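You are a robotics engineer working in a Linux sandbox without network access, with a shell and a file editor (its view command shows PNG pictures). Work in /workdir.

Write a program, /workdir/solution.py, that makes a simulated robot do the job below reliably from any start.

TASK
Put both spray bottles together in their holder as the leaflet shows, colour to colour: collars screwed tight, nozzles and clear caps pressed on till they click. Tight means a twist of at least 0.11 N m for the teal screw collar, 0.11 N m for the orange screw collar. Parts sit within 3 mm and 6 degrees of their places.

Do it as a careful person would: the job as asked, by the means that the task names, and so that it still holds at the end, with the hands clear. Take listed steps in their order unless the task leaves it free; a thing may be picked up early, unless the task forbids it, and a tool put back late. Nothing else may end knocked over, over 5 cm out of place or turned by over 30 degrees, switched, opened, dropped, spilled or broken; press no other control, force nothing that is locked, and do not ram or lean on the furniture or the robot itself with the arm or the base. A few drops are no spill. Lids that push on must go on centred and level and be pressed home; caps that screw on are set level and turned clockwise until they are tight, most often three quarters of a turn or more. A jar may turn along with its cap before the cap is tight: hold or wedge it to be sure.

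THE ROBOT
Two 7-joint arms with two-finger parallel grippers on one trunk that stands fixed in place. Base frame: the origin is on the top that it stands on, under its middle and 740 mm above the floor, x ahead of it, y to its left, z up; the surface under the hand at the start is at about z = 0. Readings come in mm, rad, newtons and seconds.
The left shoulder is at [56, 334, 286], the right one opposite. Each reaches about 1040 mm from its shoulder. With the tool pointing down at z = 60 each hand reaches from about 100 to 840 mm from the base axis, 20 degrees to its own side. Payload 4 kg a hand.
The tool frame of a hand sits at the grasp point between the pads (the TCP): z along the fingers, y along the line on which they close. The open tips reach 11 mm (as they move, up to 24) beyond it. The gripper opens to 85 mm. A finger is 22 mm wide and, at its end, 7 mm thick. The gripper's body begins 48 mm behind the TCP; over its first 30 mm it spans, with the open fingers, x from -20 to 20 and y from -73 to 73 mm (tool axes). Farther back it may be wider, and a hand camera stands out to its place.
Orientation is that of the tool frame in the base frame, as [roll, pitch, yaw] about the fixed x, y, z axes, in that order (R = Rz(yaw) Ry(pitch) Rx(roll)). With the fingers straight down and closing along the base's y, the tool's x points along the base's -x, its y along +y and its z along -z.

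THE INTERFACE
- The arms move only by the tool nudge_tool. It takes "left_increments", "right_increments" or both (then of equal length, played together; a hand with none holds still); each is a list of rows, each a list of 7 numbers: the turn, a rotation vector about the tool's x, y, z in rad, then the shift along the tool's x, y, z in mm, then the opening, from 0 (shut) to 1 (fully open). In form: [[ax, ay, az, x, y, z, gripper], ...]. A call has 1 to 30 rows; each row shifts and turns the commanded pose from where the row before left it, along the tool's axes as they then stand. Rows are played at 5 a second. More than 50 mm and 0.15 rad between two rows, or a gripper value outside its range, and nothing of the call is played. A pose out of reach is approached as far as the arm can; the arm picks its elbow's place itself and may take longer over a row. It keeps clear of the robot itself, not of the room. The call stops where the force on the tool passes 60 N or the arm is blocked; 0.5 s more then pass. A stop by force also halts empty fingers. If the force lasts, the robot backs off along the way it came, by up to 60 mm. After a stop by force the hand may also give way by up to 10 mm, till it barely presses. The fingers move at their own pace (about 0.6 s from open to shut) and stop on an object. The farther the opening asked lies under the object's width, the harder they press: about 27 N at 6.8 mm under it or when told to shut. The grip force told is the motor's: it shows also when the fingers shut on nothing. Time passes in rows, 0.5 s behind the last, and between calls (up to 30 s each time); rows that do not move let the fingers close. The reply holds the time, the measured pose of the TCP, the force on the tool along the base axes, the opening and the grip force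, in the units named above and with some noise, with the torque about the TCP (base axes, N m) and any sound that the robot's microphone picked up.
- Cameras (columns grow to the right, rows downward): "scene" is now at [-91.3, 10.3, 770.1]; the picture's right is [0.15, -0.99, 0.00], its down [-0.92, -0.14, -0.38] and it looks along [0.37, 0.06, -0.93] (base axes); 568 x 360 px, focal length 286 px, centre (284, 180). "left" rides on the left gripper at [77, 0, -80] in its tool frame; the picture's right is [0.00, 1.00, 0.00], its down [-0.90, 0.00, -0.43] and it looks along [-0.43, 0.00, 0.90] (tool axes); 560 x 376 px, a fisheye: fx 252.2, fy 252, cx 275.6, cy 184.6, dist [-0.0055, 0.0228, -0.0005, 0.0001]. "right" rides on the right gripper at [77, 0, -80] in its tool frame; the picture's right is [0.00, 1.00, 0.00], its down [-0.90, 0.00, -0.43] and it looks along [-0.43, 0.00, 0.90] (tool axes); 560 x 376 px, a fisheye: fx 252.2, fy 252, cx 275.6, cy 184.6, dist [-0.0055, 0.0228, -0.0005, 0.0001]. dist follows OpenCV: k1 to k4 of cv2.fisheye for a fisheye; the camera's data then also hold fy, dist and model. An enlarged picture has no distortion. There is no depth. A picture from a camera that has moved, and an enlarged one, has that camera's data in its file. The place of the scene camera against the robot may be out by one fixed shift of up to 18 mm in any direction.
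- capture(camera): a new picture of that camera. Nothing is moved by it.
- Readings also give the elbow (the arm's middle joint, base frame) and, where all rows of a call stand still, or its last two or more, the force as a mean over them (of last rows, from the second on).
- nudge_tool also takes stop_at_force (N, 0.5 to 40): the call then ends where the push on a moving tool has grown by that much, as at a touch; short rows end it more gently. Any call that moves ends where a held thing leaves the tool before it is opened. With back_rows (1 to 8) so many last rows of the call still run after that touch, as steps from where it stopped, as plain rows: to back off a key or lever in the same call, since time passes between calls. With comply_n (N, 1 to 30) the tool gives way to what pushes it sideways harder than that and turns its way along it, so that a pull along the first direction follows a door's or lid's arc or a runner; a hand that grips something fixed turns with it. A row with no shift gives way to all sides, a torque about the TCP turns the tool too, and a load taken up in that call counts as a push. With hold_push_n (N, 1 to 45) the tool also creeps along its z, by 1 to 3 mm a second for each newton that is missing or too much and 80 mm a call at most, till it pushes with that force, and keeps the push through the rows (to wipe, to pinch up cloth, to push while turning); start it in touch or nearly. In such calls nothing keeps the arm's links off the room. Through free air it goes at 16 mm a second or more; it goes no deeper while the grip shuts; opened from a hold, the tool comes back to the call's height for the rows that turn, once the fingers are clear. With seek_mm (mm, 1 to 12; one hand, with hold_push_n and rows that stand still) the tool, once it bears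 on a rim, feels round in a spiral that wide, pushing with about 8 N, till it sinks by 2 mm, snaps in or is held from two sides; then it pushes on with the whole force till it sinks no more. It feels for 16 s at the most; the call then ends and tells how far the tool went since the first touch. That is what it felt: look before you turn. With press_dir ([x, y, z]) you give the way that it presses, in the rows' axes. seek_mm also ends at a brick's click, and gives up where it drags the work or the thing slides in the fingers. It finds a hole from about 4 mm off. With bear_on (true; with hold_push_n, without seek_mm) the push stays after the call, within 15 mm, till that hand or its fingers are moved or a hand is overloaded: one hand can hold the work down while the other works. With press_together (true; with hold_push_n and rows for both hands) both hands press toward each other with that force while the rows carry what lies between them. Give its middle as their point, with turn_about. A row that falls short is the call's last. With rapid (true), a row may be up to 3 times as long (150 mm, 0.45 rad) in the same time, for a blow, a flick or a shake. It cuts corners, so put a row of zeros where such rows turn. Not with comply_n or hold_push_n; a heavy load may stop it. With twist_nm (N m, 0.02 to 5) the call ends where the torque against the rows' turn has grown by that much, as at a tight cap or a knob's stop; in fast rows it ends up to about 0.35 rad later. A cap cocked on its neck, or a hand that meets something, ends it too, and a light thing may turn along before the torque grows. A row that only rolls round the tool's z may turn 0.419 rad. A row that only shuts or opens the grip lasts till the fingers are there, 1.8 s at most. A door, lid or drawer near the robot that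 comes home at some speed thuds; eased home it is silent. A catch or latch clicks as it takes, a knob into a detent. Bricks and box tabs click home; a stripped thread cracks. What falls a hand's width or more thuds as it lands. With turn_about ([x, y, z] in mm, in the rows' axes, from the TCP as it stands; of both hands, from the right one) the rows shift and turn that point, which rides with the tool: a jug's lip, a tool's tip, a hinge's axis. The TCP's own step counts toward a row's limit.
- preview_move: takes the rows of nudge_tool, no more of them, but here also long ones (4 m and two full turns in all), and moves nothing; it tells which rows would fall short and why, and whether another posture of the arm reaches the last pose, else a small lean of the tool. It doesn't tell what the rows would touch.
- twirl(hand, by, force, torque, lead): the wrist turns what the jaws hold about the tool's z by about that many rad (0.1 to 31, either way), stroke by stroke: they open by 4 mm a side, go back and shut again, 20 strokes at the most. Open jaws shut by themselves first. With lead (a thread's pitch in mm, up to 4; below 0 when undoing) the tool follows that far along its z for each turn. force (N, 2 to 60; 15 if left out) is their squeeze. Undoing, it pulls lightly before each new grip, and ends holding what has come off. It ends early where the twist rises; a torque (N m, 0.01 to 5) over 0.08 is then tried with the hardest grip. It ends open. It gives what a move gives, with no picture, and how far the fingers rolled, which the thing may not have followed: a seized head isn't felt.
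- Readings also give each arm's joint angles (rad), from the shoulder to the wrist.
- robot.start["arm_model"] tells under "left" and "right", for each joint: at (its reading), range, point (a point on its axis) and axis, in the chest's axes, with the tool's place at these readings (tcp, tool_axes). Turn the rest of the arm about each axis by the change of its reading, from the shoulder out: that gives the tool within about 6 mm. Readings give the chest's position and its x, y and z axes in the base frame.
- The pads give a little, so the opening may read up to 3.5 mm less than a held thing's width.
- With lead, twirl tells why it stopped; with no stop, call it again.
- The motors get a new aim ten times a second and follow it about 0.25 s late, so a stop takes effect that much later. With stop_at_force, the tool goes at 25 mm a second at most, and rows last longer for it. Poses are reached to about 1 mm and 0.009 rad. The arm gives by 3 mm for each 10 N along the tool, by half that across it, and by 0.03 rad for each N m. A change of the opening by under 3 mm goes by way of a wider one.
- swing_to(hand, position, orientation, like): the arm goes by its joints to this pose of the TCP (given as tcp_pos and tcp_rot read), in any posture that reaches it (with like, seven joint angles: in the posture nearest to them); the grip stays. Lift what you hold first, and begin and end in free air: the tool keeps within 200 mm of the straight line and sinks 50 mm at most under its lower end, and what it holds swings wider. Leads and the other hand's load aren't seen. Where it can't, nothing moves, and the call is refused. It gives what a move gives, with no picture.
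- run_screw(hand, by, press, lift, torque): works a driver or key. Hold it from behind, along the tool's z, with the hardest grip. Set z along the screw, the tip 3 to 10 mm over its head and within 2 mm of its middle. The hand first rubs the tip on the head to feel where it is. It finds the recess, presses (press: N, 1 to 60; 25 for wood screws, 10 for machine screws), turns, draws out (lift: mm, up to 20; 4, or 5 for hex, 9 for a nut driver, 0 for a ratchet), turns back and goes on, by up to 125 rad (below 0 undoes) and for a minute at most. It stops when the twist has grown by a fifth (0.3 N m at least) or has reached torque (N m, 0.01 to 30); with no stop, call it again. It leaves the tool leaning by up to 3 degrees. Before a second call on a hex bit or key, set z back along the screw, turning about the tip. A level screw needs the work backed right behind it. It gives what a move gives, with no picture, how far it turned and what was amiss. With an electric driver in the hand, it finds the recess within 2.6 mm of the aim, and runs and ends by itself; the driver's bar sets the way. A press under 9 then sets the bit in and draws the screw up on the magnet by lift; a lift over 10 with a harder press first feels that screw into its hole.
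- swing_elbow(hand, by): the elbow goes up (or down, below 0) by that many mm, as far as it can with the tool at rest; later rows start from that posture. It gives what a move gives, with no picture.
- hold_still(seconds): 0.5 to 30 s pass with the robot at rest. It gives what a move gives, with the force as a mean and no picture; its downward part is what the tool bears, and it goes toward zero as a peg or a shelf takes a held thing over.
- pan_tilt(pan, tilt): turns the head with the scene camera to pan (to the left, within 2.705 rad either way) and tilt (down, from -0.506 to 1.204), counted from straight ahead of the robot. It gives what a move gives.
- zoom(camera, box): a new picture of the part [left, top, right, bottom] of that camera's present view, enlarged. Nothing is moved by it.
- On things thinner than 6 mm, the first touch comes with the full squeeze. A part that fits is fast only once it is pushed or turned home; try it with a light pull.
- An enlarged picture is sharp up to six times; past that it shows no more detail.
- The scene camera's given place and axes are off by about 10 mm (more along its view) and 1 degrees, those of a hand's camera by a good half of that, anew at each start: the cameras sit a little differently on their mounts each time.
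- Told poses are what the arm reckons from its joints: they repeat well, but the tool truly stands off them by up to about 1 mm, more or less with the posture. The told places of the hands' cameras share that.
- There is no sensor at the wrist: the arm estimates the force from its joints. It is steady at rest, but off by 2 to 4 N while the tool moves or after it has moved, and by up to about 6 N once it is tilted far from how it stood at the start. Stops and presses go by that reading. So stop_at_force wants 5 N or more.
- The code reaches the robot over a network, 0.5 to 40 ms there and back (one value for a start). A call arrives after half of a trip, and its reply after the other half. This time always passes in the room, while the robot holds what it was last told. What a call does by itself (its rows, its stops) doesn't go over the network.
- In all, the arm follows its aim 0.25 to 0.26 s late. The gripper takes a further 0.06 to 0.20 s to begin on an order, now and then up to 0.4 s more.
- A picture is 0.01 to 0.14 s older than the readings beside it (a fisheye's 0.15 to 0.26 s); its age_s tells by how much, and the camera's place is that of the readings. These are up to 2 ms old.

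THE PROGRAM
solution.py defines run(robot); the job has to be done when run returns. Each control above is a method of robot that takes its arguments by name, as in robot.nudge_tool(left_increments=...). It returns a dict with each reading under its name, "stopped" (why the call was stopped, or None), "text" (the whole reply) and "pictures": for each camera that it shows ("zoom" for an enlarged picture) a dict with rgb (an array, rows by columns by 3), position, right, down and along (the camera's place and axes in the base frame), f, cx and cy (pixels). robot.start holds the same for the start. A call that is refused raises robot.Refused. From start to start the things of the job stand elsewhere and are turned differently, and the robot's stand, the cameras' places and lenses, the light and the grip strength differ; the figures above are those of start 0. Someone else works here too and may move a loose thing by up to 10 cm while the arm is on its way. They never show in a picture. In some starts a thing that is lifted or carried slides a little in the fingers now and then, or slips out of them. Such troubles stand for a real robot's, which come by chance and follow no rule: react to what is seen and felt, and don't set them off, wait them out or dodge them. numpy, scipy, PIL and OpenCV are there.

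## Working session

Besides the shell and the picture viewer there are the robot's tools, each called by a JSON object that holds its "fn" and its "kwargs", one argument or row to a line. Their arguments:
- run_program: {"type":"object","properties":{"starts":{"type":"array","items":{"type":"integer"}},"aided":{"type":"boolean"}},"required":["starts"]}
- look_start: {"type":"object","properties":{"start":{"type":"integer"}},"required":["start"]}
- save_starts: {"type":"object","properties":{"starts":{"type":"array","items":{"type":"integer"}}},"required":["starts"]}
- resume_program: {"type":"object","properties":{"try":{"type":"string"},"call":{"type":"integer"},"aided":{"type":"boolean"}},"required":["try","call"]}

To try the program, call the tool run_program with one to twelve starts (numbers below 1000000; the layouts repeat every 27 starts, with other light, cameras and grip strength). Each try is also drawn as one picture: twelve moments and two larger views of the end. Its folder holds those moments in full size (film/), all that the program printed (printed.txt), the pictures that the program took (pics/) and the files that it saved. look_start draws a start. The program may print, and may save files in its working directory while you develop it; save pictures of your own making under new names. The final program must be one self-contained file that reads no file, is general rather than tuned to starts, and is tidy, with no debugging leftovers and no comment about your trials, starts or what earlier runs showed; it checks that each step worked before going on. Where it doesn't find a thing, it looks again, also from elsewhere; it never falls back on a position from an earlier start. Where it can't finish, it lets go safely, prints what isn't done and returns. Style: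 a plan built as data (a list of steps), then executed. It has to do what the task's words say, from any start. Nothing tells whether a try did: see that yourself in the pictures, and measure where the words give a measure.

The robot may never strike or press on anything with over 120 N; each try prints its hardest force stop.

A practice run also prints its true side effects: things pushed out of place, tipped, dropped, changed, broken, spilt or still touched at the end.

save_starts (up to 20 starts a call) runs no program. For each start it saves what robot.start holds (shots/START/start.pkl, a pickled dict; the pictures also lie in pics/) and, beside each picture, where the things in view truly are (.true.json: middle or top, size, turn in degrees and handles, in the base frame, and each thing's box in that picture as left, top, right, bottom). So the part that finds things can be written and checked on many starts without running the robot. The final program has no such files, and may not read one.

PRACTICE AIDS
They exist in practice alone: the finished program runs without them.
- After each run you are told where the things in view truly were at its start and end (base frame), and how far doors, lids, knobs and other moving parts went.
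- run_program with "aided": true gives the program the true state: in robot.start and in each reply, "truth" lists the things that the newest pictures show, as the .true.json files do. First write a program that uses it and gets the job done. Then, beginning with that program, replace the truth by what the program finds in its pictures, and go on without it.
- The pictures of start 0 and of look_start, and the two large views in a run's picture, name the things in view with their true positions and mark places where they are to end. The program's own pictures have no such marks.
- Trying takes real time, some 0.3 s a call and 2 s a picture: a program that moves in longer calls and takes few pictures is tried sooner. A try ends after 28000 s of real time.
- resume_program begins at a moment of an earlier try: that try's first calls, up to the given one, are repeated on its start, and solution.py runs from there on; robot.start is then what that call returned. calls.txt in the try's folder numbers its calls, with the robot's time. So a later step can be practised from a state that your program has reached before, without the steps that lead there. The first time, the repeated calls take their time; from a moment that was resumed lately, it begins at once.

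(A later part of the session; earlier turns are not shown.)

{"fn": "run_program", "kwargs": {
  "starts": [136,139,140,141,144,147,150,151,153,154,156,157]
}}

```text
start 136: the program ran to its end; ended at 1157 s after 777 calls; force stops 0; side effects: none; picture: runs/048_start136/film.png
truly, at the start (base frame, mm): teal spray bottle middle [449.0, -336.0, 58.0], turned -27.0 degrees; pump with dip tube middle [365.0, -305.0, 68.0], turned -90.0 degrees; orange spray bottle middle [335.0, -184.0, 58.0], turned 92.0 degrees; pump with dip tube middle [365.0, 195.0, 68.0], turned -90.0 degrees; teal screw collar middle [403.0, 4.0, 20.0], turned 177.0 degrees; black spray nozzle middle [301.0, -227.0, 16.0], turned 59.0 degrees; clear dust cap middle [227.0, -56.0, 24.0], turned -25.0 degrees; orange screw collar middle [397.0, -80.0, 20.0], turned -46.0 degrees; black spray nozzle middle [226.0, 253.0, 16.0], turned 50.0 degrees; clear dust cap middle [380.0, 291.0, 24.0], turned -134.0 degrees; bottle holder middle [290.0, -55.0, 23.0], turned -90.0 degrees; spray project board middle [365.0, -55.0, 51.0], turned -90.0 degrees; spray bottle leaflet middle [656.0, 5.0, 133.0], turned -85.0 degrees
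truly, at the end (base frame, mm): teal spray bottle middle [291.0, -10.0, 64.0], turned 53.0 degrees; pump with dip tube middle [291.0, -99.0, 80.0], turned -8.0 degrees; orange spray bottle middle [290.0, -100.0, 64.0], turned 143.0 degrees; pump with dip tube middle [291.0, -10.0, 80.0], turned -92.0 degrees; teal screw collar middle [291.0, -10.0, 112.0], turned -15.0 degrees; black spray nozzle middle [291.0, -99.0, 135.0], turned 119.0 degrees; clear dust cap middle [291.0, -10.0, 133.0], turned 80.0 degrees; orange screw collar middle [290.0, -100.0, 112.0], turned 104.0 degrees; black spray nozzle middle [291.0, -10.0, 135.0], turned 68.0 degrees; clear dust cap middle [290.0, -100.0, 133.0], turned -148.0 degrees; teal tea towel middle [307.0, 457.0, 9.0], its own corners [[204.0, 579.0, 1.0], [216.0, 335.0, 1.0], [396.0, 332.0, 2.0], [406.0, 577.0, 1.0]], 53% lying open
Both spray bottles are put together.

start 139: the program ran to its end; ended at 944 s after 607 calls; force stops 0; side effects: none; picture: runs/048_start139/film.png
truly, at the start (base frame, mm): teal spray bottle middle [393.0, -150.0, 58.0], turned 152.0 degrees; pump with dip tube middle [315.0, -305.0, 68.0], turned -90.0 degrees; orange spray bottle middle [354.0, 55.0, 58.0], turned 60.0 degrees; pump with dip tube middle [315.0, 195.0, 68.0], turned -90.0 degrees; teal screw collar middle [295.0, 115.0, 20.0], turned -109.0 degrees; black spray nozzle middle [183.0, -198.0, 16.0], turned 122.0 degrees; clear dust cap middle [296.0, -456.0, 15.0], turned 109.0 degrees; orange screw collar middle [379.0, -11.0, 20.0], turned 159.0 degrees; black spray nozzle middle [375.0, 126.0, 16.0], turned -53.0 degrees; clear dust cap middle [325.0, -9.0, 24.0], turned 33.0 degrees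; spray bottle leaflet middle [603.0, -13.0, 133.0], turned -87.0 degrees; spray project board middle [315.0, -55.0, 51.0], turned -90.0 degrees; bottle holder middle [240.0, -55.0, 23.0], turned -90.0 degrees
truly, at the end (base frame, mm): teal spray bottle middle [240.0, -9.0, 64.0], turned -121.0 degrees; pump with dip tube middle [240.0, -98.0, 80.0], turned 12.0 degrees; orange spray bottle middle [240.0, -99.0, 64.0], turned 109.0 degrees; pump with dip tube middle [240.0, -9.0, 80.0], turned -78.0 degrees; teal screw collar middle [240.0, -9.0, 112.0], turned 52.0 degrees; black spray nozzle middle [240.0, -98.0, 135.0], turned -155.0 degrees; clear dust cap middle [240.0, -9.0, 133.0], turned -111.0 degrees; orange screw collar middle [240.0, -99.0, 112.0], turned -42.0 degrees; black spray nozzle middle [240.0, -9.0, 135.0], turned -33.0 degrees; clear dust cap middle [240.0, -99.0, 133.0], turned 90.0 degrees; teal tea towel middle [257.0, 457.0, 9.0], its own corners [[154.0, 579.0, 1.0], [166.0, 335.0, 1.0], [346.0, 332.0, 2.0], [356.0, 577.0, 1.0]], 53% lying open
Both spray bottles are put together.

start 140: the program ran to its end; ended at 961 s after 607 calls; force stops 0; side effects: none; picture: runs/048_start140/film.png
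truly, at the start (base frame, mm): teal spray bottle middle [218.0, -145.0, 58.0], turned 166.0 degrees; pump with dip tube middle [365.0, -305.0, 68.0], turned -90.0 degrees; orange spray bottle middle [368.0, -137.0, 58.0], turned -62.0 degrees; pump with dip tube middle [365.0, 195.0, 68.0], turned -90.0 degrees; teal screw collar middle [217.0, 177.0, 20.0], turned 153.0 degrees; black spray nozzle middle [264.0, -349.0, 16.0], turned 14.0 degrees; clear dust cap middle [437.0, -129.0, 24.0], turned 11.0 degrees; orange screw collar middle [372.0, -8.0, 20.0], turned -179.0 degrees; black spray nozzle middle [127.0, 95.0, 7.0], turned -56.0 degrees; clear dust cap middle [344.0, 259.0, 24.0], turned 168.0 degrees; spray bottle leaflet middle [652.0, -125.0, 133.0], turned -90.0 degrees; spray project board middle [365.0, -55.0, 51.0], turned -90.0 degrees; bottle holder middle [290.0, -55.0, 23.0], turned -90.0 degrees; orange sock middle [579.0, 412.0, 4.0], its own corners (two of the hem, then the upper outer ends) [[438.0, 449.0, 5.0], [571.0, 347.0, 5.0], [731.0, 419.0, 6.0], [704.0, 470.0, 7.0]], the middle of its top edge [550.0, 417.0, 1.0], 100% lying open; teal tea towel middle [307.0, 457.0, 9.0], its own corners [[204.0, 579.0, 1.0], [216.0, 335.0, 1.0], [396.0, 332.0, 2.0], [406.0, 577.0, 1.0]], 53% lying open
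truly, at the end (base frame, mm): teal spray bottle middle [290.0, -10.0, 64.0], turned -123.0 degrees; pump with dip tube middle [292.0, -101.0, 80.0], turned 0.0 degrees; orange spray bottle middle [291.0, -101.0, 64.0], turned -1.0 degrees; pump with dip tube middle [290.0, -10.0, 80.0], turned -66.0 degrees; teal screw collar middle [290.0, -10.0, 112.0], turned 74.0 degrees; black spray nozzle middle [290.0, -10.0, 135.0], turned 119.0 degrees; clear dust cap middle [290.0, -10.0, 133.0], turned 84.0 degrees; orange screw collar middle [291.0, -101.0, 112.0], turned -33.0 degrees; black spray nozzle middle [292.0, -101.0, 135.0], turned -7.0 degrees; clear dust cap middle [291.0, -101.0, 133.0], turned -175.0 degrees; teal tea towel middle [307.0, 457.0, 9.0], its own corners [[204.0, 579.0, 1.0], [216.0, 335.0, 1.0], [396.0, 332.0, 2.0], [406.0, 577.0, 1.0]], 53% lying open
Both spray bottles are put together.

start 141: the program ran to its end; ended at 992 s after 637 calls; force stops 0; side effects: none; picture: runs/048_start141/film.png
truly, at the start (base frame, mm): teal spray bottle middle [342.0, -270.0, 58.0], turned -177.0 degrees; pump with dip tube middle [315.0, -205.0, 68.0], turned -90.0 degrees; orange spray bottle middle [383.0, 350.0, 58.0], turned 161.0 degrees; pump with dip tube middle [315.0, 295.0, 68.0], turned -90.0 degrees; teal screw collar middle [413.0, -63.0, 20.0], turned -88.0 degrees; black spray nozzle middle [336.0, 44.0, 16.0], turned -178.0 degrees; clear dust cap middle [188.0, -284.0, 24.0], turned 161.0 degrees; orange screw collar middle [368.0, -124.0, 20.0], turned 146.0 degrees; black spray nozzle middle [413.0, 223.0, 16.0], turned -9.0 degrees; clear dust cap middle [190.0, 200.0, 24.0], turned -126.0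 degrees; spray bottle leaflet middle [585.0, 53.0, 133.0], turned -89.0 degrees; spray project board middle [315.0, 45.0, 51.0], turned -90.0 degrees; bottle holder middle [240.0, 45.0, 23.0], turned -90.0 degrees
truly, at the end (base frame, mm): teal spray bottle middle [241.0, 91.0, 64.0], turned -63.0 degrees; pump with dip tube middle [241.0, 0.0, 80.0], turned -13.0 degrees; orange spray bottle middle [241.0, 0.0, 64.0], turned 148.0 degrees; pump with dip tube middle [241.0, 91.0, 80.0], turned -81.0 degrees; teal screw collar middle [241.0, 91.0, 112.0], turned 111.0 degrees; black spray nozzle middle [241.0, 91.0, 135.0], turned -121.0 degrees; clear dust cap middle [241.0, 91.0, 133.0], turned -92.0 degrees; orange screw collar middle [241.0, 0.0, 112.0], turned -3.0 degrees; black spray nozzle middle [241.0, 0.0, 135.0], turned 25.0 degrees; clear dust cap middle [241.0, 0.0, 133.0], turned -107.0 degrees; teal tea towel middle [257.0, 557.0, 9.0], its own corners [[155.0, 679.0, 1.0], [166.0, 435.0, 1.0], [346.0, 432.0, 2.0], [357.0, 677.0, 1.0]], 53% lying open
Both spray bottles are put together.

start 144: the program ran to its end; ended at 1347 s after 794 calls; force stops 0; side effects: none; picture: runs/048_start144/film.png
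truly, at the start (base frame, mm): teal spray bottle middle [337.0, -140.0, 58.0], turned -61.0 degrees; pump with dip tube middle [365.0, -205.0, 68.0], turned -90.0 degrees; orange spray bottle middle [273.0, -81.0, 58.0], turned 105.0 degrees; pump with dip tube middle [365.0, 295.0, 68.0], turned -90.0 degrees; teal screw collar middle [442.0, 76.0, 20.0], turned -27.0 degrees; black spray nozzle middle [229.0, -309.0, 16.0], turned 161.0 degrees; clear dust cap middle [408.0, -71.0, 24.0], turned -10.0 degrees; orange screw collar middle [357.0, -303.0, 20.0], turned -173.0 degrees; black spray nozzle middle [259.0, 184.0, 16.0], turned -84.0 degrees; clear dust cap middle [423.0, 194.0, 24.0], turned -75.0 degrees; spray bottle leaflet middle [656.0, 140.0, 133.0], turned -89.0 degrees; spray project board middle [365.0, 45.0, 51.0], turned -90.0 degrees; bottle holder middle [290.0, 45.0, 23.0], turned -90.0 degrees
truly, at the end (base frame, mm): teal spray bottle middle [291.0, 90.0, 64.0], turned 21.0 degrees; pump with dip tube middle [291.0, 1.0, 80.0], turned -18.0 degrees; orange spray bottle middle [291.0, 1.0, 64.0], turned 146.0 degrees; pump with dip tube middle [291.0, 90.0, 80.0], turned -73.0 degrees; teal screw collar middle [291.0, 90.0, 112.0], turned 170.0 degrees; black spray nozzle middle [291.0, 1.0, 135.0], turned -153.0 degrees; clear dust cap middle [291.0, 1.0, 133.0], turned 31.0 degrees; orange screw collar middle [291.0, 1.0, 112.0], turned -30.0 degrees; black spray nozzle middle [291.0, 90.0, 135.0], turned -50.0 degrees; clear dust cap middle [291.0, 90.0, 133.0], turned -35.0 degrees; teal tea towel middle [306.0, 557.0, 9.0], its own corners [[204.0, 679.0, 1.0], [216.0, 435.0, 1.0], [396.0, 432.0, 2.0], [406.0, 677.0, 1.0]],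 53% lying open
set the orange collar on the orange bottle: the orange collar has left the fingers
set the orange collar on the orange bottle: the orange collar has left the fingers
set the orange collar on the orange bottle: the orange collar has left the fingers
Both spray bottles are put together.

start 147: the program ran to its end; ended at 974 s after 611 calls; force stops 0; side effects: none; picture: runs/048_start147/film.png
truly, at the start (base frame, mm): teal spray bottle middle [218.0, -212.0, 58.0], turned -74.0 degrees; pump with dip tube middle [365.0, -255.0, 68.0], turned -90.0 degrees; orange spray bottle middle [421.0, -30.0, 58.0], turned -127.0 degrees; pump with dip tube middle [365.0, 245.0, 68.0], turned -90.0 degrees; teal screw collar middle [407.0, 198.0, 20.0], turned -172.0 degrees; black spray nozzle middle [427.0, 65.0, 16.0], turned -173.0 degrees; clear dust cap middle [371.0, -173.0, 24.0], turned -67.0 degrees; orange screw collar middle [459.0, -177.0, 20.0], turned 115.0 degrees; black spray nozzle middle [225.0, 150.0, 16.0], turned 45.0 degrees; clear dust cap middle [222.0, 14.0, 24.0], turned -18.0 degrees; spray bottle leaflet middle [637.0, 41.0, 133.0], turned -91.0 degrees; spray project board middle [365.0, -5.0, 51.0], turned -90.0 degrees; bottle holder middle [290.0, -5.0, 23.0], turned -90.0 degrees; orange sock middle [579.0, 462.0, 4.0], its own corners (two of the hem, then the upper outer ends) [[438.0, 499.0, 5.0], [571.0, 397.0, 5.0], [731.0, 469.0, 6.0], [704.0, 520.0, 7.0]], the middle of its top edge [550.0, 467.0, 1.0], 100% lying open; teal tea towel middle [306.0, 507.0, 9.0], its own corners [[204.0, 629.0, 1.0], [216.0, 385.0, 1.0], [396.0, 382.0, 2.0], [406.0, 627.0, 1.0]], 53% lying open
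truly, at the end (base frame, mm): teal spray bottle middle [290.0, 41.0, 64.0], turned -1.0 degrees; pump with dip tube middle [290.0, -50.0, 80.0], turned -5.0 degrees; orange spray bottle middle [290.0, -49.0, 64.0], turned -66.0 degrees; pump with dip tube middle [290.0, 42.0, 80.0], turned -75.0 degrees; teal screw collar middle [290.0, 41.0, 112.0], turned -28.0 degrees; black spray nozzle middle [290.0, 42.0, 135.0], turned -105.0 degrees; clear dust cap middle [290.0, -49.0, 133.0], turned 2.0 degrees; orange screw collar middle [290.0, -49.0, 112.0], turned -44.0 degrees; black spray nozzle middle [290.0, -50.0, 135.0], turned 145.0 degrees; clear dust cap middle [290.0, 41.0, 133.0], turned 89.0 degrees; teal tea towel middle [306.0, 507.0, 9.0], its own corners [[204.0, 629.0, 1.0], [216.0, 385.0, 1.0], [396.0, 382.0, 2.0], [406.0, 627.0, 1.0]], 53% lying open
Both spray bottles are put together.

start 150: the program ran to its end; ended at 996 s after 644 calls; force stops 0; side effects: none; picture: runs/048_start150/film.png
truly, at the start (base frame, mm): teal spray bottle middle [175.0, -11.0, 58.0], turned 1.0 degrees; pump with dip tube middle [315.0, -255.0, 68.0], turned -90.0 degrees; orange spray bottle middle [349.0, 170.0, 58.0], turned -131.0 degrees; pump with dip tube middle [315.0, 245.0, 68.0], turned -90.0 degrees; teal screw collar middle [307.0, -69.0, 20.0], turned -125.0 degrees; black spray nozzle middle [276.0, -337.0, 16.0], turned -53.0 degrees; clear dust cap middle [206.0, -360.0, 24.0], turned 124.0 degrees; orange screw collar middle [311.0, -197.0, 20.0], turned 37.0 degrees; black spray nozzle middle [130.0, -48.0, 7.0], turned 114.0 degrees; clear dust cap middle [346.0, 317.0, 24.0], turned 82.0 degrees; spray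 project board middle [315.0, -5.0, 51.0], turned -90.0 degrees; bottle holder middle [240.0, -5.0, 23.0], turned -90.0 degrees; spray bottle leaflet middle [588.0, -47.0, 133.0], turned -90.0 degrees
truly, at the end (base frame, mm): teal spray bottle middle [240.0, 40.0, 64.0], turned 28.0 degrees; pump with dip tube middle [241.0, -50.0, 80.0], turned -3.0 degrees; orange spray bottle middle [241.0, -50.0, 64.0], turned -120.0 degrees; pump with dip tube middle [239.0, 41.0, 80.0], turned -96.0 degrees; teal screw collar middle [240.0, 40.0, 112.0], turned 94.0 degrees; black spray nozzle middle [239.0, 40.0, 135.0], turned 46.0 degrees; clear dust cap middle [240.0, 40.0, 133.0], turned -107.0 degrees; orange screw collar middle [241.0, -50.0, 112.0], turned -135.0 degrees; black spray nozzle middle [241.0, -50.0, 135.0], turned -169.0 degrees; clear dust cap middle [241.0, -50.0, 133.0], turned 51.0 degrees; teal tea towel middle [256.0, 507.0, 9.0], its own corners [[154.0, 629.0, 1.0], [166.0, 385.0, 1.0], [346.0, 382.0, 2.0], [356.0, 627.0, 1.0]], 53% lying open
Both spray bottles are put together.

start 151: the program ran to its end; ended at 944 s after 604 calls; force stops 0; side effects: none; picture: runs/048_start151/film.png
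truly, at the start (base frame, mm): teal spray bottle middle [228.0, -31.0, 58.0], turned -71.0 degrees; pump with dip tube middle [365.0, -105.0, 68.0], turned -90.0 degrees; orange spray bottle middle [436.0, 427.0, 58.0], turned 30.0 degrees; pump with dip tube middle [365.0, 395.0, 68.0], turned -90.0 degrees; teal screw collar middle [330.0, 502.0, 20.0], turned 161.0 degrees; black spray nozzle middle [408.0, 125.0, 16.0], turned -176.0 degrees; clear dust cap middle [446.0, 23.0, 24.0], turned 9.0 degrees; orange screw collar middle [421.0, -35.0, 20.0], turned 25.0 degrees; black spray nozzle middle [181.0, 182.0, 7.0], turned 12.0 degrees; clear dust cap middle [370.0, 231.0, 24.0], turned 88.0 degrees; bottle holder middle [290.0, 145.0, 23.0], turned -90.0 degrees; orange sock middle [579.0, 612.0, 4.0], its own corners (two of the hem, then the upper outer ends) [[437.0, 649.0, 5.0], [571.0, 547.0, 5.0], [731.0, 619.0, 6.0], [704.0, 670.0, 7.0]], the middle of its top edge [550.0, 617.0, 1.0], 100% lying open; spray project board middle [365.0, 145.0, 51.0], turned -90.0 degrees; teal tea towel middle [306.0, 657.0, 9.0], its own corners [[204.0, 779.0, 1.0], [216.0, 535.0, 1.0], [396.0, 532.0, 2.0], [406.0, 777.0, 1.0]], 53% lying open; orange sock middle [579.0, 700.0, 4.0], its own corners (two of the hem, then the upper outer ends) [[437.0, 737.0, 5.0], [571.0, 635.0, 5.0], [731.0, 707.0, 6.0], [704.0, 758.0, 7.0]], the middle of its top edge [550.0, 705.0, 1.0], 100% lying open; spray bottle leaflet middle [659.0, 128.0, 133.0], turned -89.0 degrees
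truly, at the end (base frame, mm): teal spray bottle middle [290.0, 191.0, 64.0], turned -16.0 degrees; orange spray bottle middle [291.0, 100.0, 64.0], turned 20.0 degrees; pump with dip tube middle [290.0, 191.0, 80.0], turned -87.0 degrees; teal screw collar middle [290.0, 191.0, 112.0], turned -125.0 degrees; black spray nozzle middle [291.0, 100.0, 135.0], turned -138.0 degrees; clear dust cap middle [290.0, 191.0, 133.0], turned 71.0 degrees; orange screw collar middle [291.0, 100.0, 112.0], turned -122.0 degrees; black spray nozzle middle [290.0, 191.0, 135.0], turned -178.0 degrees; clear dust cap middle [291.0, 100.0, 133.0], turned 111.0 degrees; teal tea towel middle [306.0, 657.0, 9.0], its own corners [[204.0, 779.0, 1.0], [216.0, 535.0, 1.0], [396.0, 532.0, 2.0], [406.0, 777.0, 1.0]], 53% lying open
Both spray bottles are put together.

start 153: the program ran to its end; ended at 951 s after 605 calls; force stops 0; side effects: none; picture: runs/048_start153/film.png
truly, at the start (base frame, mm): teal spray bottle middle [263.0, -170.0, 58.0], turned -46.0 degrees; pump with dip tube middle [365.0, -205.0, 68.0], turned -90.0 degrees; orange spray bottle middle [364.0, 386.0, 58.0], turned -99.0 degrees; pump with dip tube middle [365.0, 295.0, 68.0], turned -90.0 degrees; teal screw collar middle [443.0, 16.0, 20.0], turned 35.0 degrees; black spray nozzle middle [159.0, 98.0, 7.0], turned -176.0 degrees; clear dust cap middle [342.0, -127.0, 24.0], turned -19.0 degrees; orange screw collar middle [442.0, 115.0, 20.0], turned -131.0 degrees; black spray nozzle middle [425.0, 247.0, 16.0], turned -147.0 degrees; clear dust cap middle [239.0, 387.0, 24.0], turned -29.0 degrees; spray bottle leaflet middle [652.0, -45.0, 133.0], turned -85.0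 degrees; spray project board middle [365.0, 45.0, 51.0], turned -90.0 degrees; bottle holder middle [290.0, 45.0, 23.0], turned -90.0 degrees; orange sock middle [579.0, 512.0, 4.0], its own corners (two of the hem, then the upper outer ends) [[438.0, 549.0, 5.0], [571.0, 446.0, 5.0], [731.0, 519.0, 6.0], [704.0, 569.0, 7.0]], the middle of its top edge [551.0, 517.0, 1.0], 100% lying open; orange sock middle [579.0, 600.0, 4.0], its own corners (two of the hem, then the upper outer ends) [[438.0, 637.0, 5.0], [571.0, 534.0, 5.0], [731.0, 607.0, 6.0], [704.0, 657.0, 7.0]], the middle of its top edge [551.0, 605.0, 1.0], 100% lying open; teal tea towel middle [307.0, 557.0, 9.0], its own corners [[205.0, 679.0, 1.0], [216.0, 435.0, 1.0], [396.0, 432.0, 2.0], [407.0, 677.0, 1.0]], 53% lying open
truly, at the end (base frame, mm): teal spray bottle middle [290.0, 89.0, 64.0], turned 19.0 degrees; orange spray bottle middle [291.0, 1.0, 64.0], turned -121.0 degrees; pump with dip tube middle [290.0, 89.0, 80.0], turned -87.0 degrees; teal screw collar middle [290.0, 89.0, 112.0], turned -127.0 degrees; black spray nozzle middle [290.0, 89.0, 135.0], turned -112.0 degrees; clear dust cap middle [291.0, 1.0, 133.0], turned 41.0 degrees; orange screw collar middle [291.0, 1.0, 112.0], turned 20.0 degrees; black spray nozzle middle [292.0, 1.0, 135.0], turned -133.0 degrees; clear dust cap middle [290.0, 89.0, 133.0], turned -34.0 degrees; teal tea towel middle [307.0, 557.0, 9.0], its own corners [[205.0, 679.0, 1.0], [216.0, 435.0, 1.0], [396.0, 432.0, 2.0], [407.0, 677.0, 1.0]], 53% lying open
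Both spray bottles are put together.

start 154: the program ran to its end; ended at 1068 s after 678 calls; force stops 0; side effects: none; picture: runs/048_start154/film.png
truly, at the start (base frame, mm): teal spray bottle middle [453.0, 66.0, 58.0], turned -178.0 degrees; pump with dip tube middle [365.0, -255.0, 68.0], turned -90.0 degrees; orange spray bottle middle [451.0, 202.0, 58.0], turned -55.0 degrees; pump with dip tube middle [365.0, 245.0, 68.0], turned -90.0 degrees; teal screw collar middle [451.0, -116.0, 20.0], turned 137.0 degrees; black spray nozzle middle [409.0, 48.0, 16.0], turned -139.0 degrees; clear dust cap middle [248.0, -281.0, 24.0], turned -141.0 degrees; orange screw collar middle [451.0, -66.0, 20.0], turned 99.0 degrees; black spray nozzle middle [213.0, -7.0, 16.0], turned 33.0 degrees; clear dust cap middle [404.0, 314.0, 24.0], turned -92.0 degrees; spray bottle leaflet middle [665.0, -55.0, 133.0], turned -90.0 degrees; spray project board middle [365.0, -5.0, 51.0], turned -90.0 degrees; bottle holder middle [290.0, -5.0, 23.0], turned -90.0 degrees
truly, at the end (base frame, mm): teal spray bottle middle [291.0, 40.0, 64.0], turned -121.0 degrees; pump with dip tube middle [291.0, -50.0, 80.0], turned -20.0 degrees; orange spray bottle middle [291.0, -50.0, 64.0], turned -63.0 degrees; pump with dip tube middle [291.0, 41.0, 80.0], turned -84.0 degrees; teal screw collar middle [291.0, 40.0, 112.0], turned -27.0 degrees; black spray nozzle middle [291.0, 41.0, 135.0], turned -79.0 degrees; clear dust cap middle [291.0, -50.0, 133.0], turned 146.0 degrees; orange screw collar middle [291.0, -50.0, 112.0], turned -63.0 degrees; black spray nozzle middle [291.0, -50.0, 135.0], turned 134.0 degrees; clear dust cap middle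 [291.0, 40.0, 133.0], turned -94.0 degrees; teal tea towel middle [306.0, 507.0, 9.0], its own corners [[204.0, 629.0, 1.0], [216.0, 385.0, 1.0], [396.0, 382.0, 2.0], [406.0, 627.0, 1.0]], 53% lying open
press a cap onto the teal bottle: the cap has left the fingers
Both spray bottles are put together.

start 156: the program ran to its end; ended at 923 s after 608 calls; force stops 0; side effects: none; picture: runs/048_start156/film.png
truly, at the start (base frame, mm): teal spray bottle middle [371.0, -6.0, 58.0], turned 76.0 degrees; pump with dip tube middle [315.0, -155.0, 68.0], turned -90.0 degrees; orange spray bottle middle [342.0, 206.0, 58.0], turned -168.0 degrees; pump with dip tube middle [315.0, 345.0, 68.0], turned -90.0 degrees; teal screw collar middle [381.0, 275.0, 20.0], turned 104.0 degrees; black spray nozzle middle [219.0, -109.0, 16.0], turned 47.0 degrees; clear dust cap middle [209.0, -243.0, 24.0], turned -99.0 degrees; orange screw collar middle [166.0, 7.0, 20.0], turned 103.0 degrees; black spray nozzle middle [297.0, 289.0, 16.0], turned 28.0 degrees; clear dust cap middle [381.0, 137.0, 24.0], turned -96.0 degrees; spray project board middle [315.0, 95.0, 51.0], turned -90.0 degrees; bottle holder middle [240.0, 95.0, 23.0], turned -90.0 degrees; spray bottle leaflet middle [591.0, 112.0, 133.0], turned -90.0 degrees; orange sock middle [529.0, 562.0, 4.0], its own corners (two of the hem, then the upper outer ends) [[387.0, 599.0, 5.0], [521.0, 497.0, 5.0], [681.0, 569.0, 6.0], [654.0, 620.0, 7.0]], the middle of its top edge [500.0, 567.0, 1.0], 100% lying open; orange sock middle [529.0, 650.0, 4.0], its own corners (two of the hem, then the upper outer ends) [[387.0, 687.0, 5.0], [521.0, 585.0, 5.0], [681.0, 657.0, 6.0], [654.0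, 708.0, 7.0]], the middle of its top edge [500.0, 655.0, 1.0], 100% lying open; teal tea towel middle [256.0, 607.0, 9.0], its own corners [[154.0, 729.0, 1.0], [166.0, 485.0, 1.0], [346.0, 482.0, 2.0], [356.0, 727.0, 1.0]], 53% lying open
truly, at the end (base frame, mm): teal spray bottle middle [241.0, 140.0, 64.0], turned 150.0 degrees; orange spray bottle middle [241.0, 50.0, 64.0], turned -153.0 degrees; pump with dip tube middle [241.0, 140.0, 80.0], turned -60.0 degrees; teal screw collar middle [241.0, 140.0, 112.0], turned -105.0 degrees; black spray nozzle middle [242.0, 51.0, 135.0], turned 102.0 degrees; clear dust cap middle [241.0, 140.0, 133.0], turned 25.0 degrees; orange screw collar middle [241.0, 50.0, 112.0], turned -145.0 degrees; black spray nozzle middle [241.0, 140.0, 135.0], turned 117.0 degrees; clear dust cap middle [241.0, 50.0, 133.0], turned -75.0 degrees; teal tea towel middle [256.0, 607.0, 9.0], its own corners [[154.0, 729.0, 1.0], [166.0, 485.0, 1.0], [346.0, 482.0, 2.0], [356.0, 727.0, 1.0]], 53% lying open
Both spray bottles are put together.

start 157: the program ran to its end; ended at 1082 s after 677 calls; force stops 0; side effects: none; picture: runs/048_start157/film.png
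truly, at the start (base frame, mm): teal spray bottle middle [379.0, -340.0, 58.0], turned 65.0 degrees; pump with dip tube middle [365.0, -255.0, 68.0], turned -90.0 degrees; orange spray bottle middle [237.0, 332.0, 58.0], turned 42.0 degrees; pump with dip tube middle [365.0, 245.0, 68.0], turned -90.0 degrees; teal screw collar middle [242.0, 145.0, 20.0], turned -17.0 degrees; black spray nozzle middle [227.0, -364.0, 16.0], turned 115.0 degrees; clear dust cap middle [375.0, -48.0, 24.0], turned -14.0 degrees; orange screw collar middle [311.0, -133.0, 20.0], turned 78.0 degrees; black spray nozzle middle [445.0, 280.0, 16.0], turned -31.0 degrees; clear dust cap middle [338.0, 337.0, 24.0], turned 16.0 degrees; spray bottle leaflet middle [671.0, -10.0, 133.0], turned -90.0 degrees; spray project board middle [365.0, -5.0, 51.0], turned -90.0 degrees; orange sock middle [579.0, 462.0, 4.0], its own corners (two of the hem, then the upper outer ends) [[438.0, 499.0, 5.0], [571.0, 396.0, 5.0], [731.0, 469.0, 6.0], [704.0, 519.0, 7.0]], the middle of its top edge [551.0, 467.0, 1.0], 100% lying open; bottle holder middle [290.0, -5.0, 23.0], turned -90.0 degrees; teal tea towel middle [307.0, 507.0, 9.0], its own corners [[205.0, 629.0, 1.0], [216.0, 385.0, 1.0], [396.0, 382.0, 2.0], [407.0, 627.0, 1.0]], 53% lying open; orange sock middle [579.0, 550.0, 4.0], its own corners (two of the hem, then the upper outer ends) [[438.0, 587.0, 5.0], [571.0, 484.0, 5.0], [731.0, 557.0, 6.0], [704.0, 607.0, 7.0]], the middle of its top edge [551.0, 555.0, 1.0], 100% lying open
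truly, at the end (base frame, mm): teal spray bottle middle [291.0, 39.0, 64.0], turned 173.0 degrees; orange spray bottle middle [290.0, -51.0, 64.0], turned 28.0 degrees; pump with dip tube middle [291.0, 39.0, 80.0], turned -77.0 degrees; teal screw collar middle [291.0, 39.0, 112.0], turned 108.0 degrees; clear dust cap middle [290.0, -51.0, 133.0], turned 42.0 degrees; orange screw collar middle [290.0, -51.0, 112.0], turned -116.0 degrees; black spray nozzle middle [291.0, 39.0, 135.0], turned -18.0 degrees; clear dust cap middle [291.0, 39.0, 133.0], turned 14.0 degrees; teal tea towel middle [307.0, 507.0, 9.0], its own corners [[205.0, 629.0, 1.0], [216.0, 385.0, 1.0], [396.0, 382.0, 2.0], [407.0, 627.0, 1.0]], 53% lying open
set the teal collar on the teal bottle: the teal collar is no longer where it was
Both spray bottles are put together.
```

View /workdir/runs/048_start157/film.png

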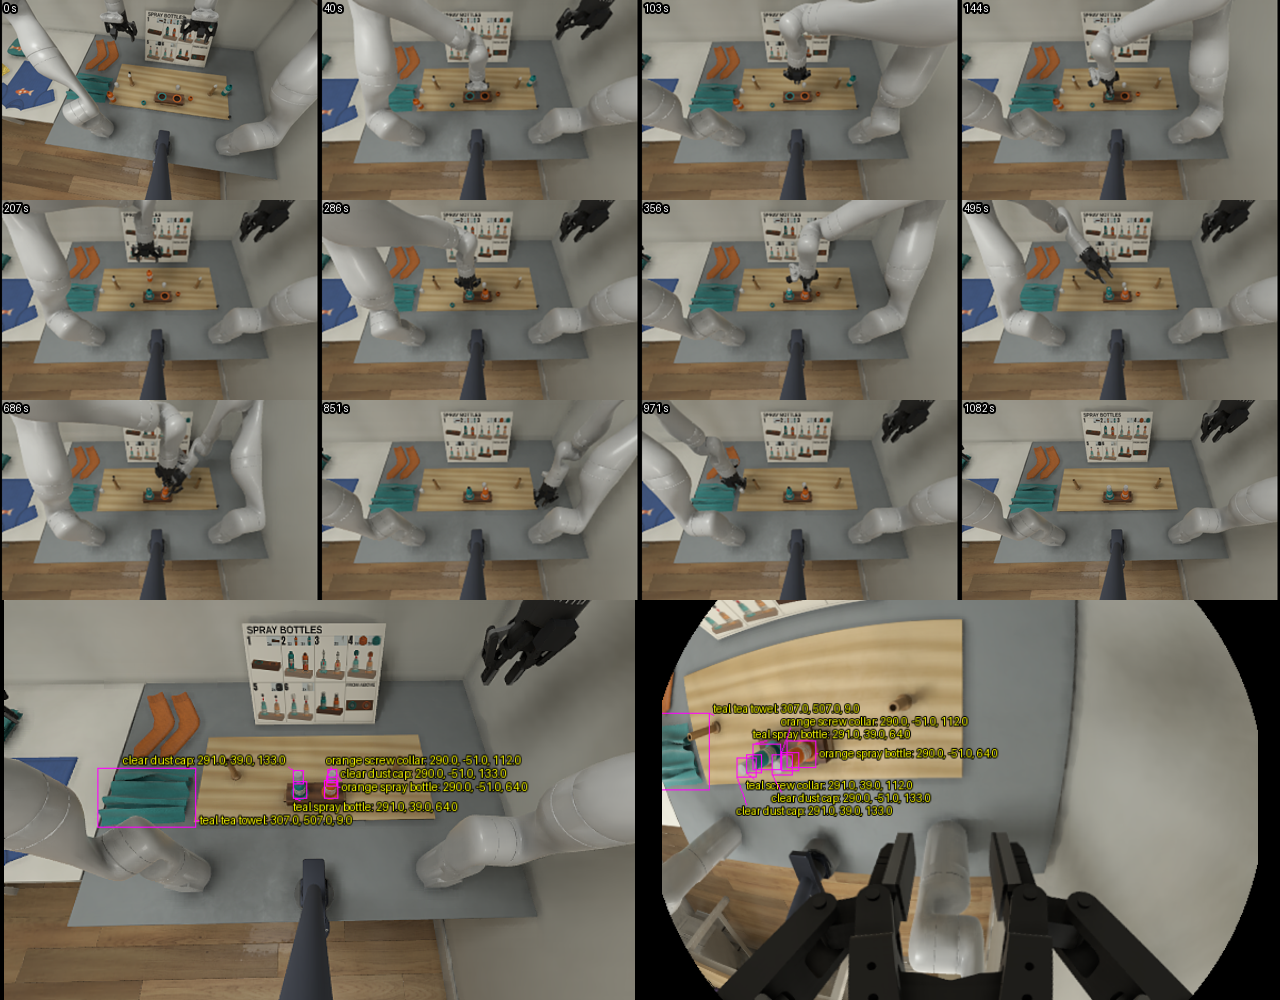

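```bash
cd /workdir; awk '/STEP set the orange collar/,/STEP screw the orange/' runs/048_start144/log.txt | sed 's/Pose//g; s/  */ /g' | cut -c1-230; echo; awk '/STEP press a nozzle onto the orange/,/STEP clear/' runs/048_start157/log.txt | sed 's/Pose//g; s/  */ /g' | cut -c1-200
```

```text
 500.0 #326 === STEP set the orange collar on the orange bottle real 1009
 517.7 #334 inspect orange collar ([ 356.26 -303.35 19.38] t1.8 h122 s0.58) m0.50 -> orange collar ([ 357.33 -303.22 20. ] t0.0 h131 s0.78) m1.00 
 517.7 #334 choose_grasp Grasp(right [ 357.33 -303.22 35.27] x[1. 0. 0.] z[ 0. -0. -1.] o45 c6)
 524.1 #338 lastlook ([ 356.91 -303.19 20. ] t0.0 h139 s0.77) shift [-0.42 0.03 0. ]
 527.7 #341 right [ 356.5 -303.2 35.2] F [0.9, -0.7, 0.9] w 45.1 g 0.2 {'stop_at_force': 8} 
 528.8 #342 right [ 356.5 -303.3 35.2] F [0.7, -0.1, 0.8] w 27.6 g 29.0 
 534.0 #344 right [289.3 0.4 206.3] F [0.6, -0.3, 0.2] w 18.5 g 0.0 ['heard: thud', 'stopped (right hand): the held thing left the tool; the commanded pose is now the measured one']
 534.0 #344 PRINT set the orange collar on the orange bottle: the orange collar has left the fingers
 543.8 #350 look_at_stack right orange Top120.0 ([290.36 7.97 122.82] t1.2 h-151 s0.26) 
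 555.8 #356 look_at_stack right orange Top120.0 ([295.91 -4.48 120.05] t1.5 h161 s0.24) 
 563.9 #365 survey [nozzle ([ 161.47 -319. 7.33] t89.5 h126 s0.50) m0.32 nozzle ([105.78 26.18 7.53] t89.4 h-114 s0.43) m0.23 nozzle ([ 169.19 -240.26 7.29] t89.8 h136 s0.50) m0.26 nozzle ([ 153.47 -296.17 7.28] t88.8 h142 s0.46) 
 601.8 #372 inspect orange collar ([ 352.45 -184.61 23.04] t91.5 h21 s0.64) m0.60 -> orange collar ([ 355. -183.82 23.1 ] t90.0 h22 s0.69) m1.00 
 601.8 #372 choose_grasp Grasp(right [ 353.32 -179.7 36.81] x[-0.35 0.87 -0.34] z[ 0.13 -0.32 -0.94] o39 c236)
 608.6 #376 lastlook ([ 354.69 -183.76 23.1 ] t90.0 h22 s0.70) shift [-0.3 0.06 -0. ]
 612.5 #379 right [ 353.2 -179.8 37.1] F [-0.4, 0.3, -0.7] w 39.6 g 0.0 {'stop_at_force': 8} 
 613.4 #380 right [ 353.2 -179.7 37.1] F [0.4, 0.5, -0.6] w 22.1 g 30.3 
 616.2 #383 look_at_load ([ 0.75 0. 14.63] t90.0 h90 s0.70) -> ([ 0.34 0.11 15.39] t90.7 h90 s0.71) world ([ 354.96 -184.27 193.43] t89.3 h22 s0.71)
 616.2 #383 choose_grasp Grasp(right [428.36 47.1 36.7 ] x[ 0.66 -0.62 -0.42] z[-0.31 0.29 -0.91] o45 c83)
 616.2 #383 choose_resting_place [[420.5 54.09 38.44] [ 0. -0. -1.] orange collar ([420.82 54.26 23.1 ] t90.0 h-44 s0.00) m2.00]
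 628.5 #387 right [420.2 54.1 38.6] F [-0.2, 1.0, 0.5] w 22.1 g 31.1 {'stop_at_force': 6} 
 629.7 #388 right [420.2 54. 38.5] F [0.0, 1.1, 0.6] w 34.3 g 0.0 
 644.9 #397 inspect orange collar ([420.82 54.26 23.1 ] t90.0 h-44 s0.00) m2.00 -> orange collar ([409.27 41.96 23.1 ] t90.0 h-44 s0.63) m1.00 
 644.9 #397 choose_grasp Grasp(right [417.42 34. 36.59] x[ 0.62 -0.6 -0.5 ] z[-0.36 0.35 -0.87] o45 c80)
 659.6 #402 lastlook ([408.75 41.87 23.1 ] t90.0 h-44 s0.81) shift [-0.52 -0.09 -0. ]
 663.4 #405 right [416.7 34.4 36.4] F [0.0, 2.0, 1.4] w 44.9 g 0.0 {'stop_at_force': 8} 
 665.0 #406 right [416.7 34.3 36.5] F [0.2, 1.6, 1.4] w 27.1 g 33.1 
 667.7 #409 look_at_load ([-2.78 0. 17.1 ] t120.1 h-0 s0.81) -> ([-2.58 0.27 17.65] t120.1 h-0 s0.82) world ([408.76 41.44 193.52] t90.0 h-44 s0.82)
 667.7 #409 choose_grasp Grasp(right [440.96 94.19 35.27] x[0.71 0.71 0. ] z[ 0. -0. -1.] o45 c12)
 667.7 #409 choose_resting_place [[441.44 80.2 31.91] [-0.05 0.86 -0.5 ] orange collar ([440.96 94.19 20. ] t0.0 h0 s0.00) m2.00]
 670.0 #411 REFUSED swing_to right [441.44 80.2 282.1 ] [ 0.35 0.49 0. 1.86 1.78 -1.01 -0.93] it found no way there; nothing moved
 684.9 #417 right [441.7 80.5 44. ] F [-0.2, 0.7, 0.0] w 18.5 g 0.0 ['stopped in row 6 (right hand): the held thing left the tool; the commanded pose is now the measured one']
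 684.9 #417 PRINT set the orange collar on the orange bottle: the orange collar has left the fingers
 698.3 #425 look_at_stack right orange Top120.0 ([290.09 7.85 123.76] t1.3 h-165 s0.26) 
 709.5 #431 look_at_stack right orange Top120.0 ([296.01 -4.65 120.02] t2.1 h137 s0.23) 
 717.0 #440 survey [nozzle ([ 161.47 -319. 7.33] t89.5 h126 s0.50) m0.32 nozzle ([105.78 26.18 7.53] t89.4 h-114 s0.43) m0.23 nozzle ([ 169.19 -240.26 7.29] t89.8 h136 s0.50) m0.26 nozzle ([ 153.47 -296.17 7.28] t88.8 h142 s0.46) 
 749.0 #447 inspect orange collar ([445.27 48.49 19.88] t179.0 h-158 s0.88) m0.81 -> orange collar ([445.06 49.47 20. ] t180.0 h-31 s0.78) m1.00 
 749.0 #447 choose_grasp Grasp(left [447.25 45.68 44. ] x[ 0.47 -0.81 -0.34] z[-0.17 0.3 -0.94] o45 c239)
 784.8 #451 lastlook ([445.05 49.66 20. ] t180.0 h-65 s0.86) shift [-0.01 0.2 0. ]
 788.3 #454 left [446.8 46.2 43.4] F [0.2, 0.6, 1.0] w 45.1 g 0.0 {'stop_at_force': 8} 
 789.2 #455 left [446.8 46.2 44.6] F [0.4, -0.5, -0.3] w 27.1 g 27.0 
 791.8 #458 look_at_load ([ 4.82 0. 24.43] t20.1 h0 s0.86) -> ([ 4.44 -0.65 23.65] t20.1 h0 s0.86) world ([445.89 49.58 192.17] t179.9 h-168 s0.86)
 791.8 #458 choose_grasp Grasp(left [441.7 2.85 36.59] x[ 0.08 -0.86 -0.5 ] z[-0.05 0.5 -0.87] o45 c79)
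 791.8 #458 choose_resting_place [[437.92 36.73 31.91] [ 0.08 -0.86 -0.5 ] orange collar ([440.67 14.19 23.1 ] t90.0 h-85 s0.00) m2.00]
 797.0 #459 REFUSED swing_to left [437.92 36.73 242.54] [ 0.07 0.46 0. 2.12 1.74 -1.05 -0.65] it found no way there; nothing moved
 810.5 #465 left [437.6 35.8 61.9] F [1.3, 2.0, -0.3] w 18.5 g 0.0 ['heard: thud', 'stopped in row 6 (left hand): the held thing left the tool; the commanded pose is now the measured one']
 810.5 #465 PRINT set the orange collar on the orange bottle: the orange collar has left the fingers
 824.8 #474 look_at_stack left orange Top120.0 ([296.73 -1.85 119.09] t1.8 h91 s0.21) 
 837.0 #480 look_at_stack left orange Top120.0 ([286.37 -4.28 120.18] t1.9 h56 s0.19) 
 848.5 #489 survey [nozzle ([ 161.47 -319. 7.33] t89.5 h126 s0.50) m0.32 nozzle ([105.78 26.18 7.53] t89.4 h-114 s0.43) m0.23 nozzle ([ 169.19 -240.26 7.29] t89.8 h136 s0.50) m0.26 nozzle ([ 153.47 -296.17 7.28] t88.8 h142 s0.46) 
 887.3 #496 inspect orange collar ([436.14 -5.42 23.3 ] t91.1 h94 s0.58) m0.53 -> orange collar ([435.65 -4.06 23.1 ] t90.0 h95 s0.65) m1.00 
 887.3 #496 choose_grasp Grasp(right [434.69 7.28 36.59] x[-0.07 0.86 -0.5 ] z[ 0.04 -0.5 -0.87] o45 c79)
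 896.8 #500 lastlook ([435.65 -4.68 23.1 ] t90.0 h95 s0.77) shift [-0.01 -0.62 -0. ]
 900.7 #503 right [434.9 6.4 36.5] F [-0.4, 0.1, -1.0] w 45.1 g 0.1 {'stop_at_force': 8} 
 901.6 #504 right [434.9 6.4 36.5] F [-0.5, 0.0, -1.1] w 28.1 g 26.9 
 904.4 #507 look_at_load ([-2.91 0. 17.16] t120.0 h-0 s0.77) -> ([-3.06 -0.64 17.36] t120.1 h-0 s0.80) world ([435.35 -4.23 193.89] t89.9 h95 s0.80)
 904.4 #507 choose_grasp Grasp(right [381.03 114.4 35.27] x[0.5 0.87 0. ] z[ 0. -0. -1.] o45 c11)
 904.4 #507 choose_resting_place [[383.82 101.18 31.91] [-0.14 0.85 -0.5 ] orange collar ([381.03 114.4 20. ] t0.0 h0 s0.00) m2.00]
 905.7 #508 REFUSED swing_to right [383.82 101.18 242.35] [ 0.43 0.53 0. 1.97 1.71 -1. -0.76] it found no way there; nothing moved
 921.9 #516 right [383.9 101.1 31.8] F [-1.5, 0.8, 1.6] w 28.1 g 33.1 {'stop_at_force': 6} 
 923.0 #517 right [383.8 101.1 31.8] F [-1.1, 1.2, 1.8] w 40.1 g 0.0 
 950.2 #527 inspect orange collar ([381.03 114.4 20. ] t0.0 h0 s0.00) m2.00 -> orange collar ([382.87 113.7 20. ] t0.0 h110 s0.84) m1.00 
 950.2 #527 choose_grasp Grasp(left [382.87 113.7 35.27] x[ 0.87 -0.5 0. ] z[ 0. -0. -1.] o45 c8)
 956.3 #531 lastlook ([383.29 113.76 20. ] t0.0 h113 s0.83) shift [ 0.41 0.05 -0. ]
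 959.9 #534 left [383.1 113.8 35.5] F [-0.1, -0.8, 1.1] w 45.1 g 0.1 {'stop_at_force': 8} 
 961.5 #535 left [383.1 113.7 35.4] F [0.5, -0.4, 2.5] w 27.1 g 33.4 
 970.8 #542 look_at_stack left orange Top124.0 ([291.86 -0.35 124.1 ] t0.0 h-32 s0.80) 
 970.8 #543 look_at_load ([ 0.16 0. 15.4 ] t179.9 h180 s0.83) -> ([-0.67 0.81 15.54] t179.9 h135 s0.79) world ([289.22 -0.37 191.06] t0.0 h6 s0.79)
 979.2 #546 left [292.6 0.7 135.2] F [2.4, 2.1, 4.9] w 27.1 g 33.3 {'hold_push_n': 5} 
 979.2 #546 press_on False
 980.6 #547 left [292.7 0.6 133.9] F [1.7, 2.5, 1.7] w 39.1 g 0.2 
 988.2 #555 look_at_stack left orange Top120.0 ([291.94 -0.02 119.87] t0.3 h-115 s0.73) 
 988.2 #555 === STEP screw the orange collar tight real 1774

 828.1 #527 === STEP press a nozzle onto the orange bottle real 1578
 845.4 #535 inspect nozzle ([ 220.23 -367.87 6.97] t1.0 h-8 s0.76) m0.56 -> nozzle ([ 226.04 -363.89 15.5 ] t0.0 h151 s0.81) m1.00 
 845.4 #535 choose_grasp Grasp(right [ 230.34 -365.04 36.81] x[ 0.91 -0.24 -0.34] z[-0.33 0.09 -0.94] o32 c72)
 851.6 #539 lastlook ([ 225.86 -363.88 15.5 ] t0.0 h163 s0.85) shift [-0.19 0. -0. ]
 854.8 #542 right [ 230.1 -364.7 36.9] F [-0.5, 1.5, 1.5] w 32.4 g 0.0 {'stop_at_force': 8} 
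 856.0 #543 right [ 230.1 -364.7 36.9] F [-0.6, 1.0, 1.7] w 15.2 g 23.8 
 858.6 #546 look_at_load ([ 3.31 0. 21.58] t159.9 h180 s0.85) -> ([ 3.13 -0.1 21.39] t159.9 h180 s0.66) world ([ 225.03 -363.37 186.84] t0.2 h74 s0.66)
 858.6 #546 choose_grasp Grasp(right [419.37 43.58 35.5 ] x[0.71 0.71 0. ] z[ 0. -0. -1.] o32 c10)
 858.6 #546 choose_resting_place [[422.47 46.66 36.81] [-0.24 -0.25 -0.94] nozzle ([419.37 43.58 15.5 ] t0.0 h0 s0.00) m2.00]
 867.3 #550 right [422.5 46.8 36.9] F [0.3, 0.8, 3.3] w 15.2 g 23.9 {'stop_at_force': 6} 
 868.2 #551 right [422.4 46.7 36.7] F [1.0, 1.9, 2.8] w 28.1 g 0.0 
 882.8 #560 inspect nozzle ([419.37 43.58 15.5 ] t0.0 h0 s0.00) m2.00 -> nozzle ([418.77 44.17 15.5 ] t0.0 h-101 s0.74) m1.00 
 882.8 #560 choose_grasp Grasp(right [418.77 44.17 35.5 ] x[0.71 0.71 0. ] z[ 0. 0. -1.] o32 c10)
 888.4 #564 lastlook ([418.8 44.39 15.5 ] t0.0 h-141 s0.82) shift [ 0.02 0.22 -0. ]
 891.6 #567 right [418.5 44.4 34.9] F [1.4, 0.8, 2.9] w 31.5 g 0.1 {'stop_at_force': 8} 
 892.7 #568 right [418.5 44.4 35. ] F [1.4, 1.5, 2.1] w 15.2 g 27.7 
 901.6 #575 look_at_stack right orange Top124.0 ([290.19 -52.23 123.45] t0.0 h45 s0.77) 
 901.6 #576 look_at_load ([ 0.16 0. 19.5 ] t179.9 h-0 s0.82) -> ([-0.14 -0.37 20.3 ] t179.8 h-9 s0.80) world ([289.55 -51.11 186. ] t0.2 h104 s0.80)
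 906.7 #579 right [291.2 -51.5 151.9] F [-0.7, 2.3, 12.8] w 14.7 g 25.8 {'hold_push_n': 13} ['heard: snap']
 906.7 #579 press_on True
 908.6 #580 right [291.4 -51.6 152.3] F [-0.4, 1.8, 0.9] w 26.9 g 0.1 
 916.6 #588 look_at_stack right orange Top134.5 ([290.31 -52.07 134.34] t0.8 h169 s0.87) 
 916.6 #588 === STEP press a cap onto the teal bottle real 1704
 922.0 #597 survey [nozzle ([202.66 522.13 7.45] t90.0 h-161 s0.41) m0.20 nozzle ([387.35 436.52 7.31] t89.6 h-177 s0.40) m0.22 nozzle ([327.11 396.83 7.43] t90.8 h93 s0.54) m0.28 nozzle ([413.07 476.
 963.4 #604 inspect cap ([335.16 336.29 24.31] t1.6 h160 s0.55) m0.41 -> cap ([337.31 336.04 24. ] t0.0 h167 s0.55) m1.00 
 963.4 #604 choose_grasp Grasp(left [337.31 336.04 44. ] x[1. 0. 0.] z[ 0. -0. -1.] o42 c6)
 969.0 #608 lastlook ([337.16 336.05 24. ] t0.0 h174 s0.66) shift [-0.15 0.01 0. ]
 972.6 #611 left [337.4 336.4 43.8] F [0.6, -1.1, -0.1] w 42.3 g 0.1 {'stop_at_force': 8} 
 974.2 #612 left [337.3 336.4 43.9] F [1.0, -1.2, 0.0] w 23.9 g 32.6 
 983.3 #619 look_at_stack left teal Top121.2 ([289.87 38.67 120.95] t0.5 h-51 s0.79) 
 983.3 #620 look_at_load ([-0.14 0. 19.9 ] t180.0 h180 s0.66) -> ([-0.24 1.21 18.76] t179.9 h-123 s0.75) world ([289.12 38.2 196.13] t0.2 h-112 s0.75)
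 989.5 #623 left [290.7 39.6 151.4] F [-0.8, 0.7, 14.3] w 23.9 g 32.0 {'hold_push_n': 13} ['heard: snap']
 989.5 #623 press_on True
 991.3 #624 left [290.6 39.8 151.8] F [0.0, -0.6, -0.8] w 36.3 g 0.0 
 998.9 #632 look_at_stack left teal Top132.5 ([290.33 38.23 132.77] t0.3 h-159 s0.80) 
 998.9 #632 === STEP press a cap onto the orange bottle real 1872
1004.5 #641 survey [nozzle ([202.66 522.13 7.45] t90.0 h-161 s0.41) m0.20 nozzle ([413.07 476.94 7.33] t90.3 h1 s0.40) m0.25 nozzle ([ 76.88 255.11 6.99] t89.7 h46 s0.40) m0.24 nozzle ([163.59 -4.13 7
1042.7 #648 inspect cap ([374.55 -48.16 23.95] t2.1 h136 s0.43) m0.27 -> cap ([374.75 -48.79 24. ] t0.0 h178 s0.52) m1.00 
1042.7 #648 choose_grasp Grasp(right [374.75 -48.79 44. ] x[0.71 0.71 0. ] z[ 0. -0. -1.] o42 c9)
1048.1 #652 lastlook ([374.5 -48.04 24. ] t0.0 h159 s0.66) shift [-0.25 0.74 0. ]
1051.7 #655 right [374.8 -47.6 44.3] F [-0.4, 0.5, 1.7] w 42.3 g 0.0 {'stop_at_force': 8} 
1052.8 #656 right [374.6 -47.8 43.8] F [-0.3, -0.2, 1.8] w 24.8 g 28.6 
1061.9 #663 look_at_stack right orange Top121.2 ([290.33 -51.7 120.75] t0.7 h-78 s0.72) 
1061.9 #664 look_at_load ([-0.16 0. 19.8 ] t179.8 h180 s0.66) -> ([ 0.12 -0.12 19.67] t179.8 h-168 s0.63) world ([290. -50.5 195.13] t0.3 h-111 s0.63)
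1068.2 #667 right [290.7 -51.2 151.7] F [-1.1, 1.0, 12.7] w 24.8 g 28.3 {'hold_push_n': 13} ['heard: snap']
1068.2 #667 press_on True
1069.5 #668 right [290.5 -51.3 151.8] F [-0.1, 1.7, 1.0] w 36.8 g 0.0 
1077.9 #676 look_at_stack right orange Top132.5 ([289.89 -51.77 132.19] t0.1 h114 s0.79) 
1077.9 #676 === STEP clear the hands real 1997
```

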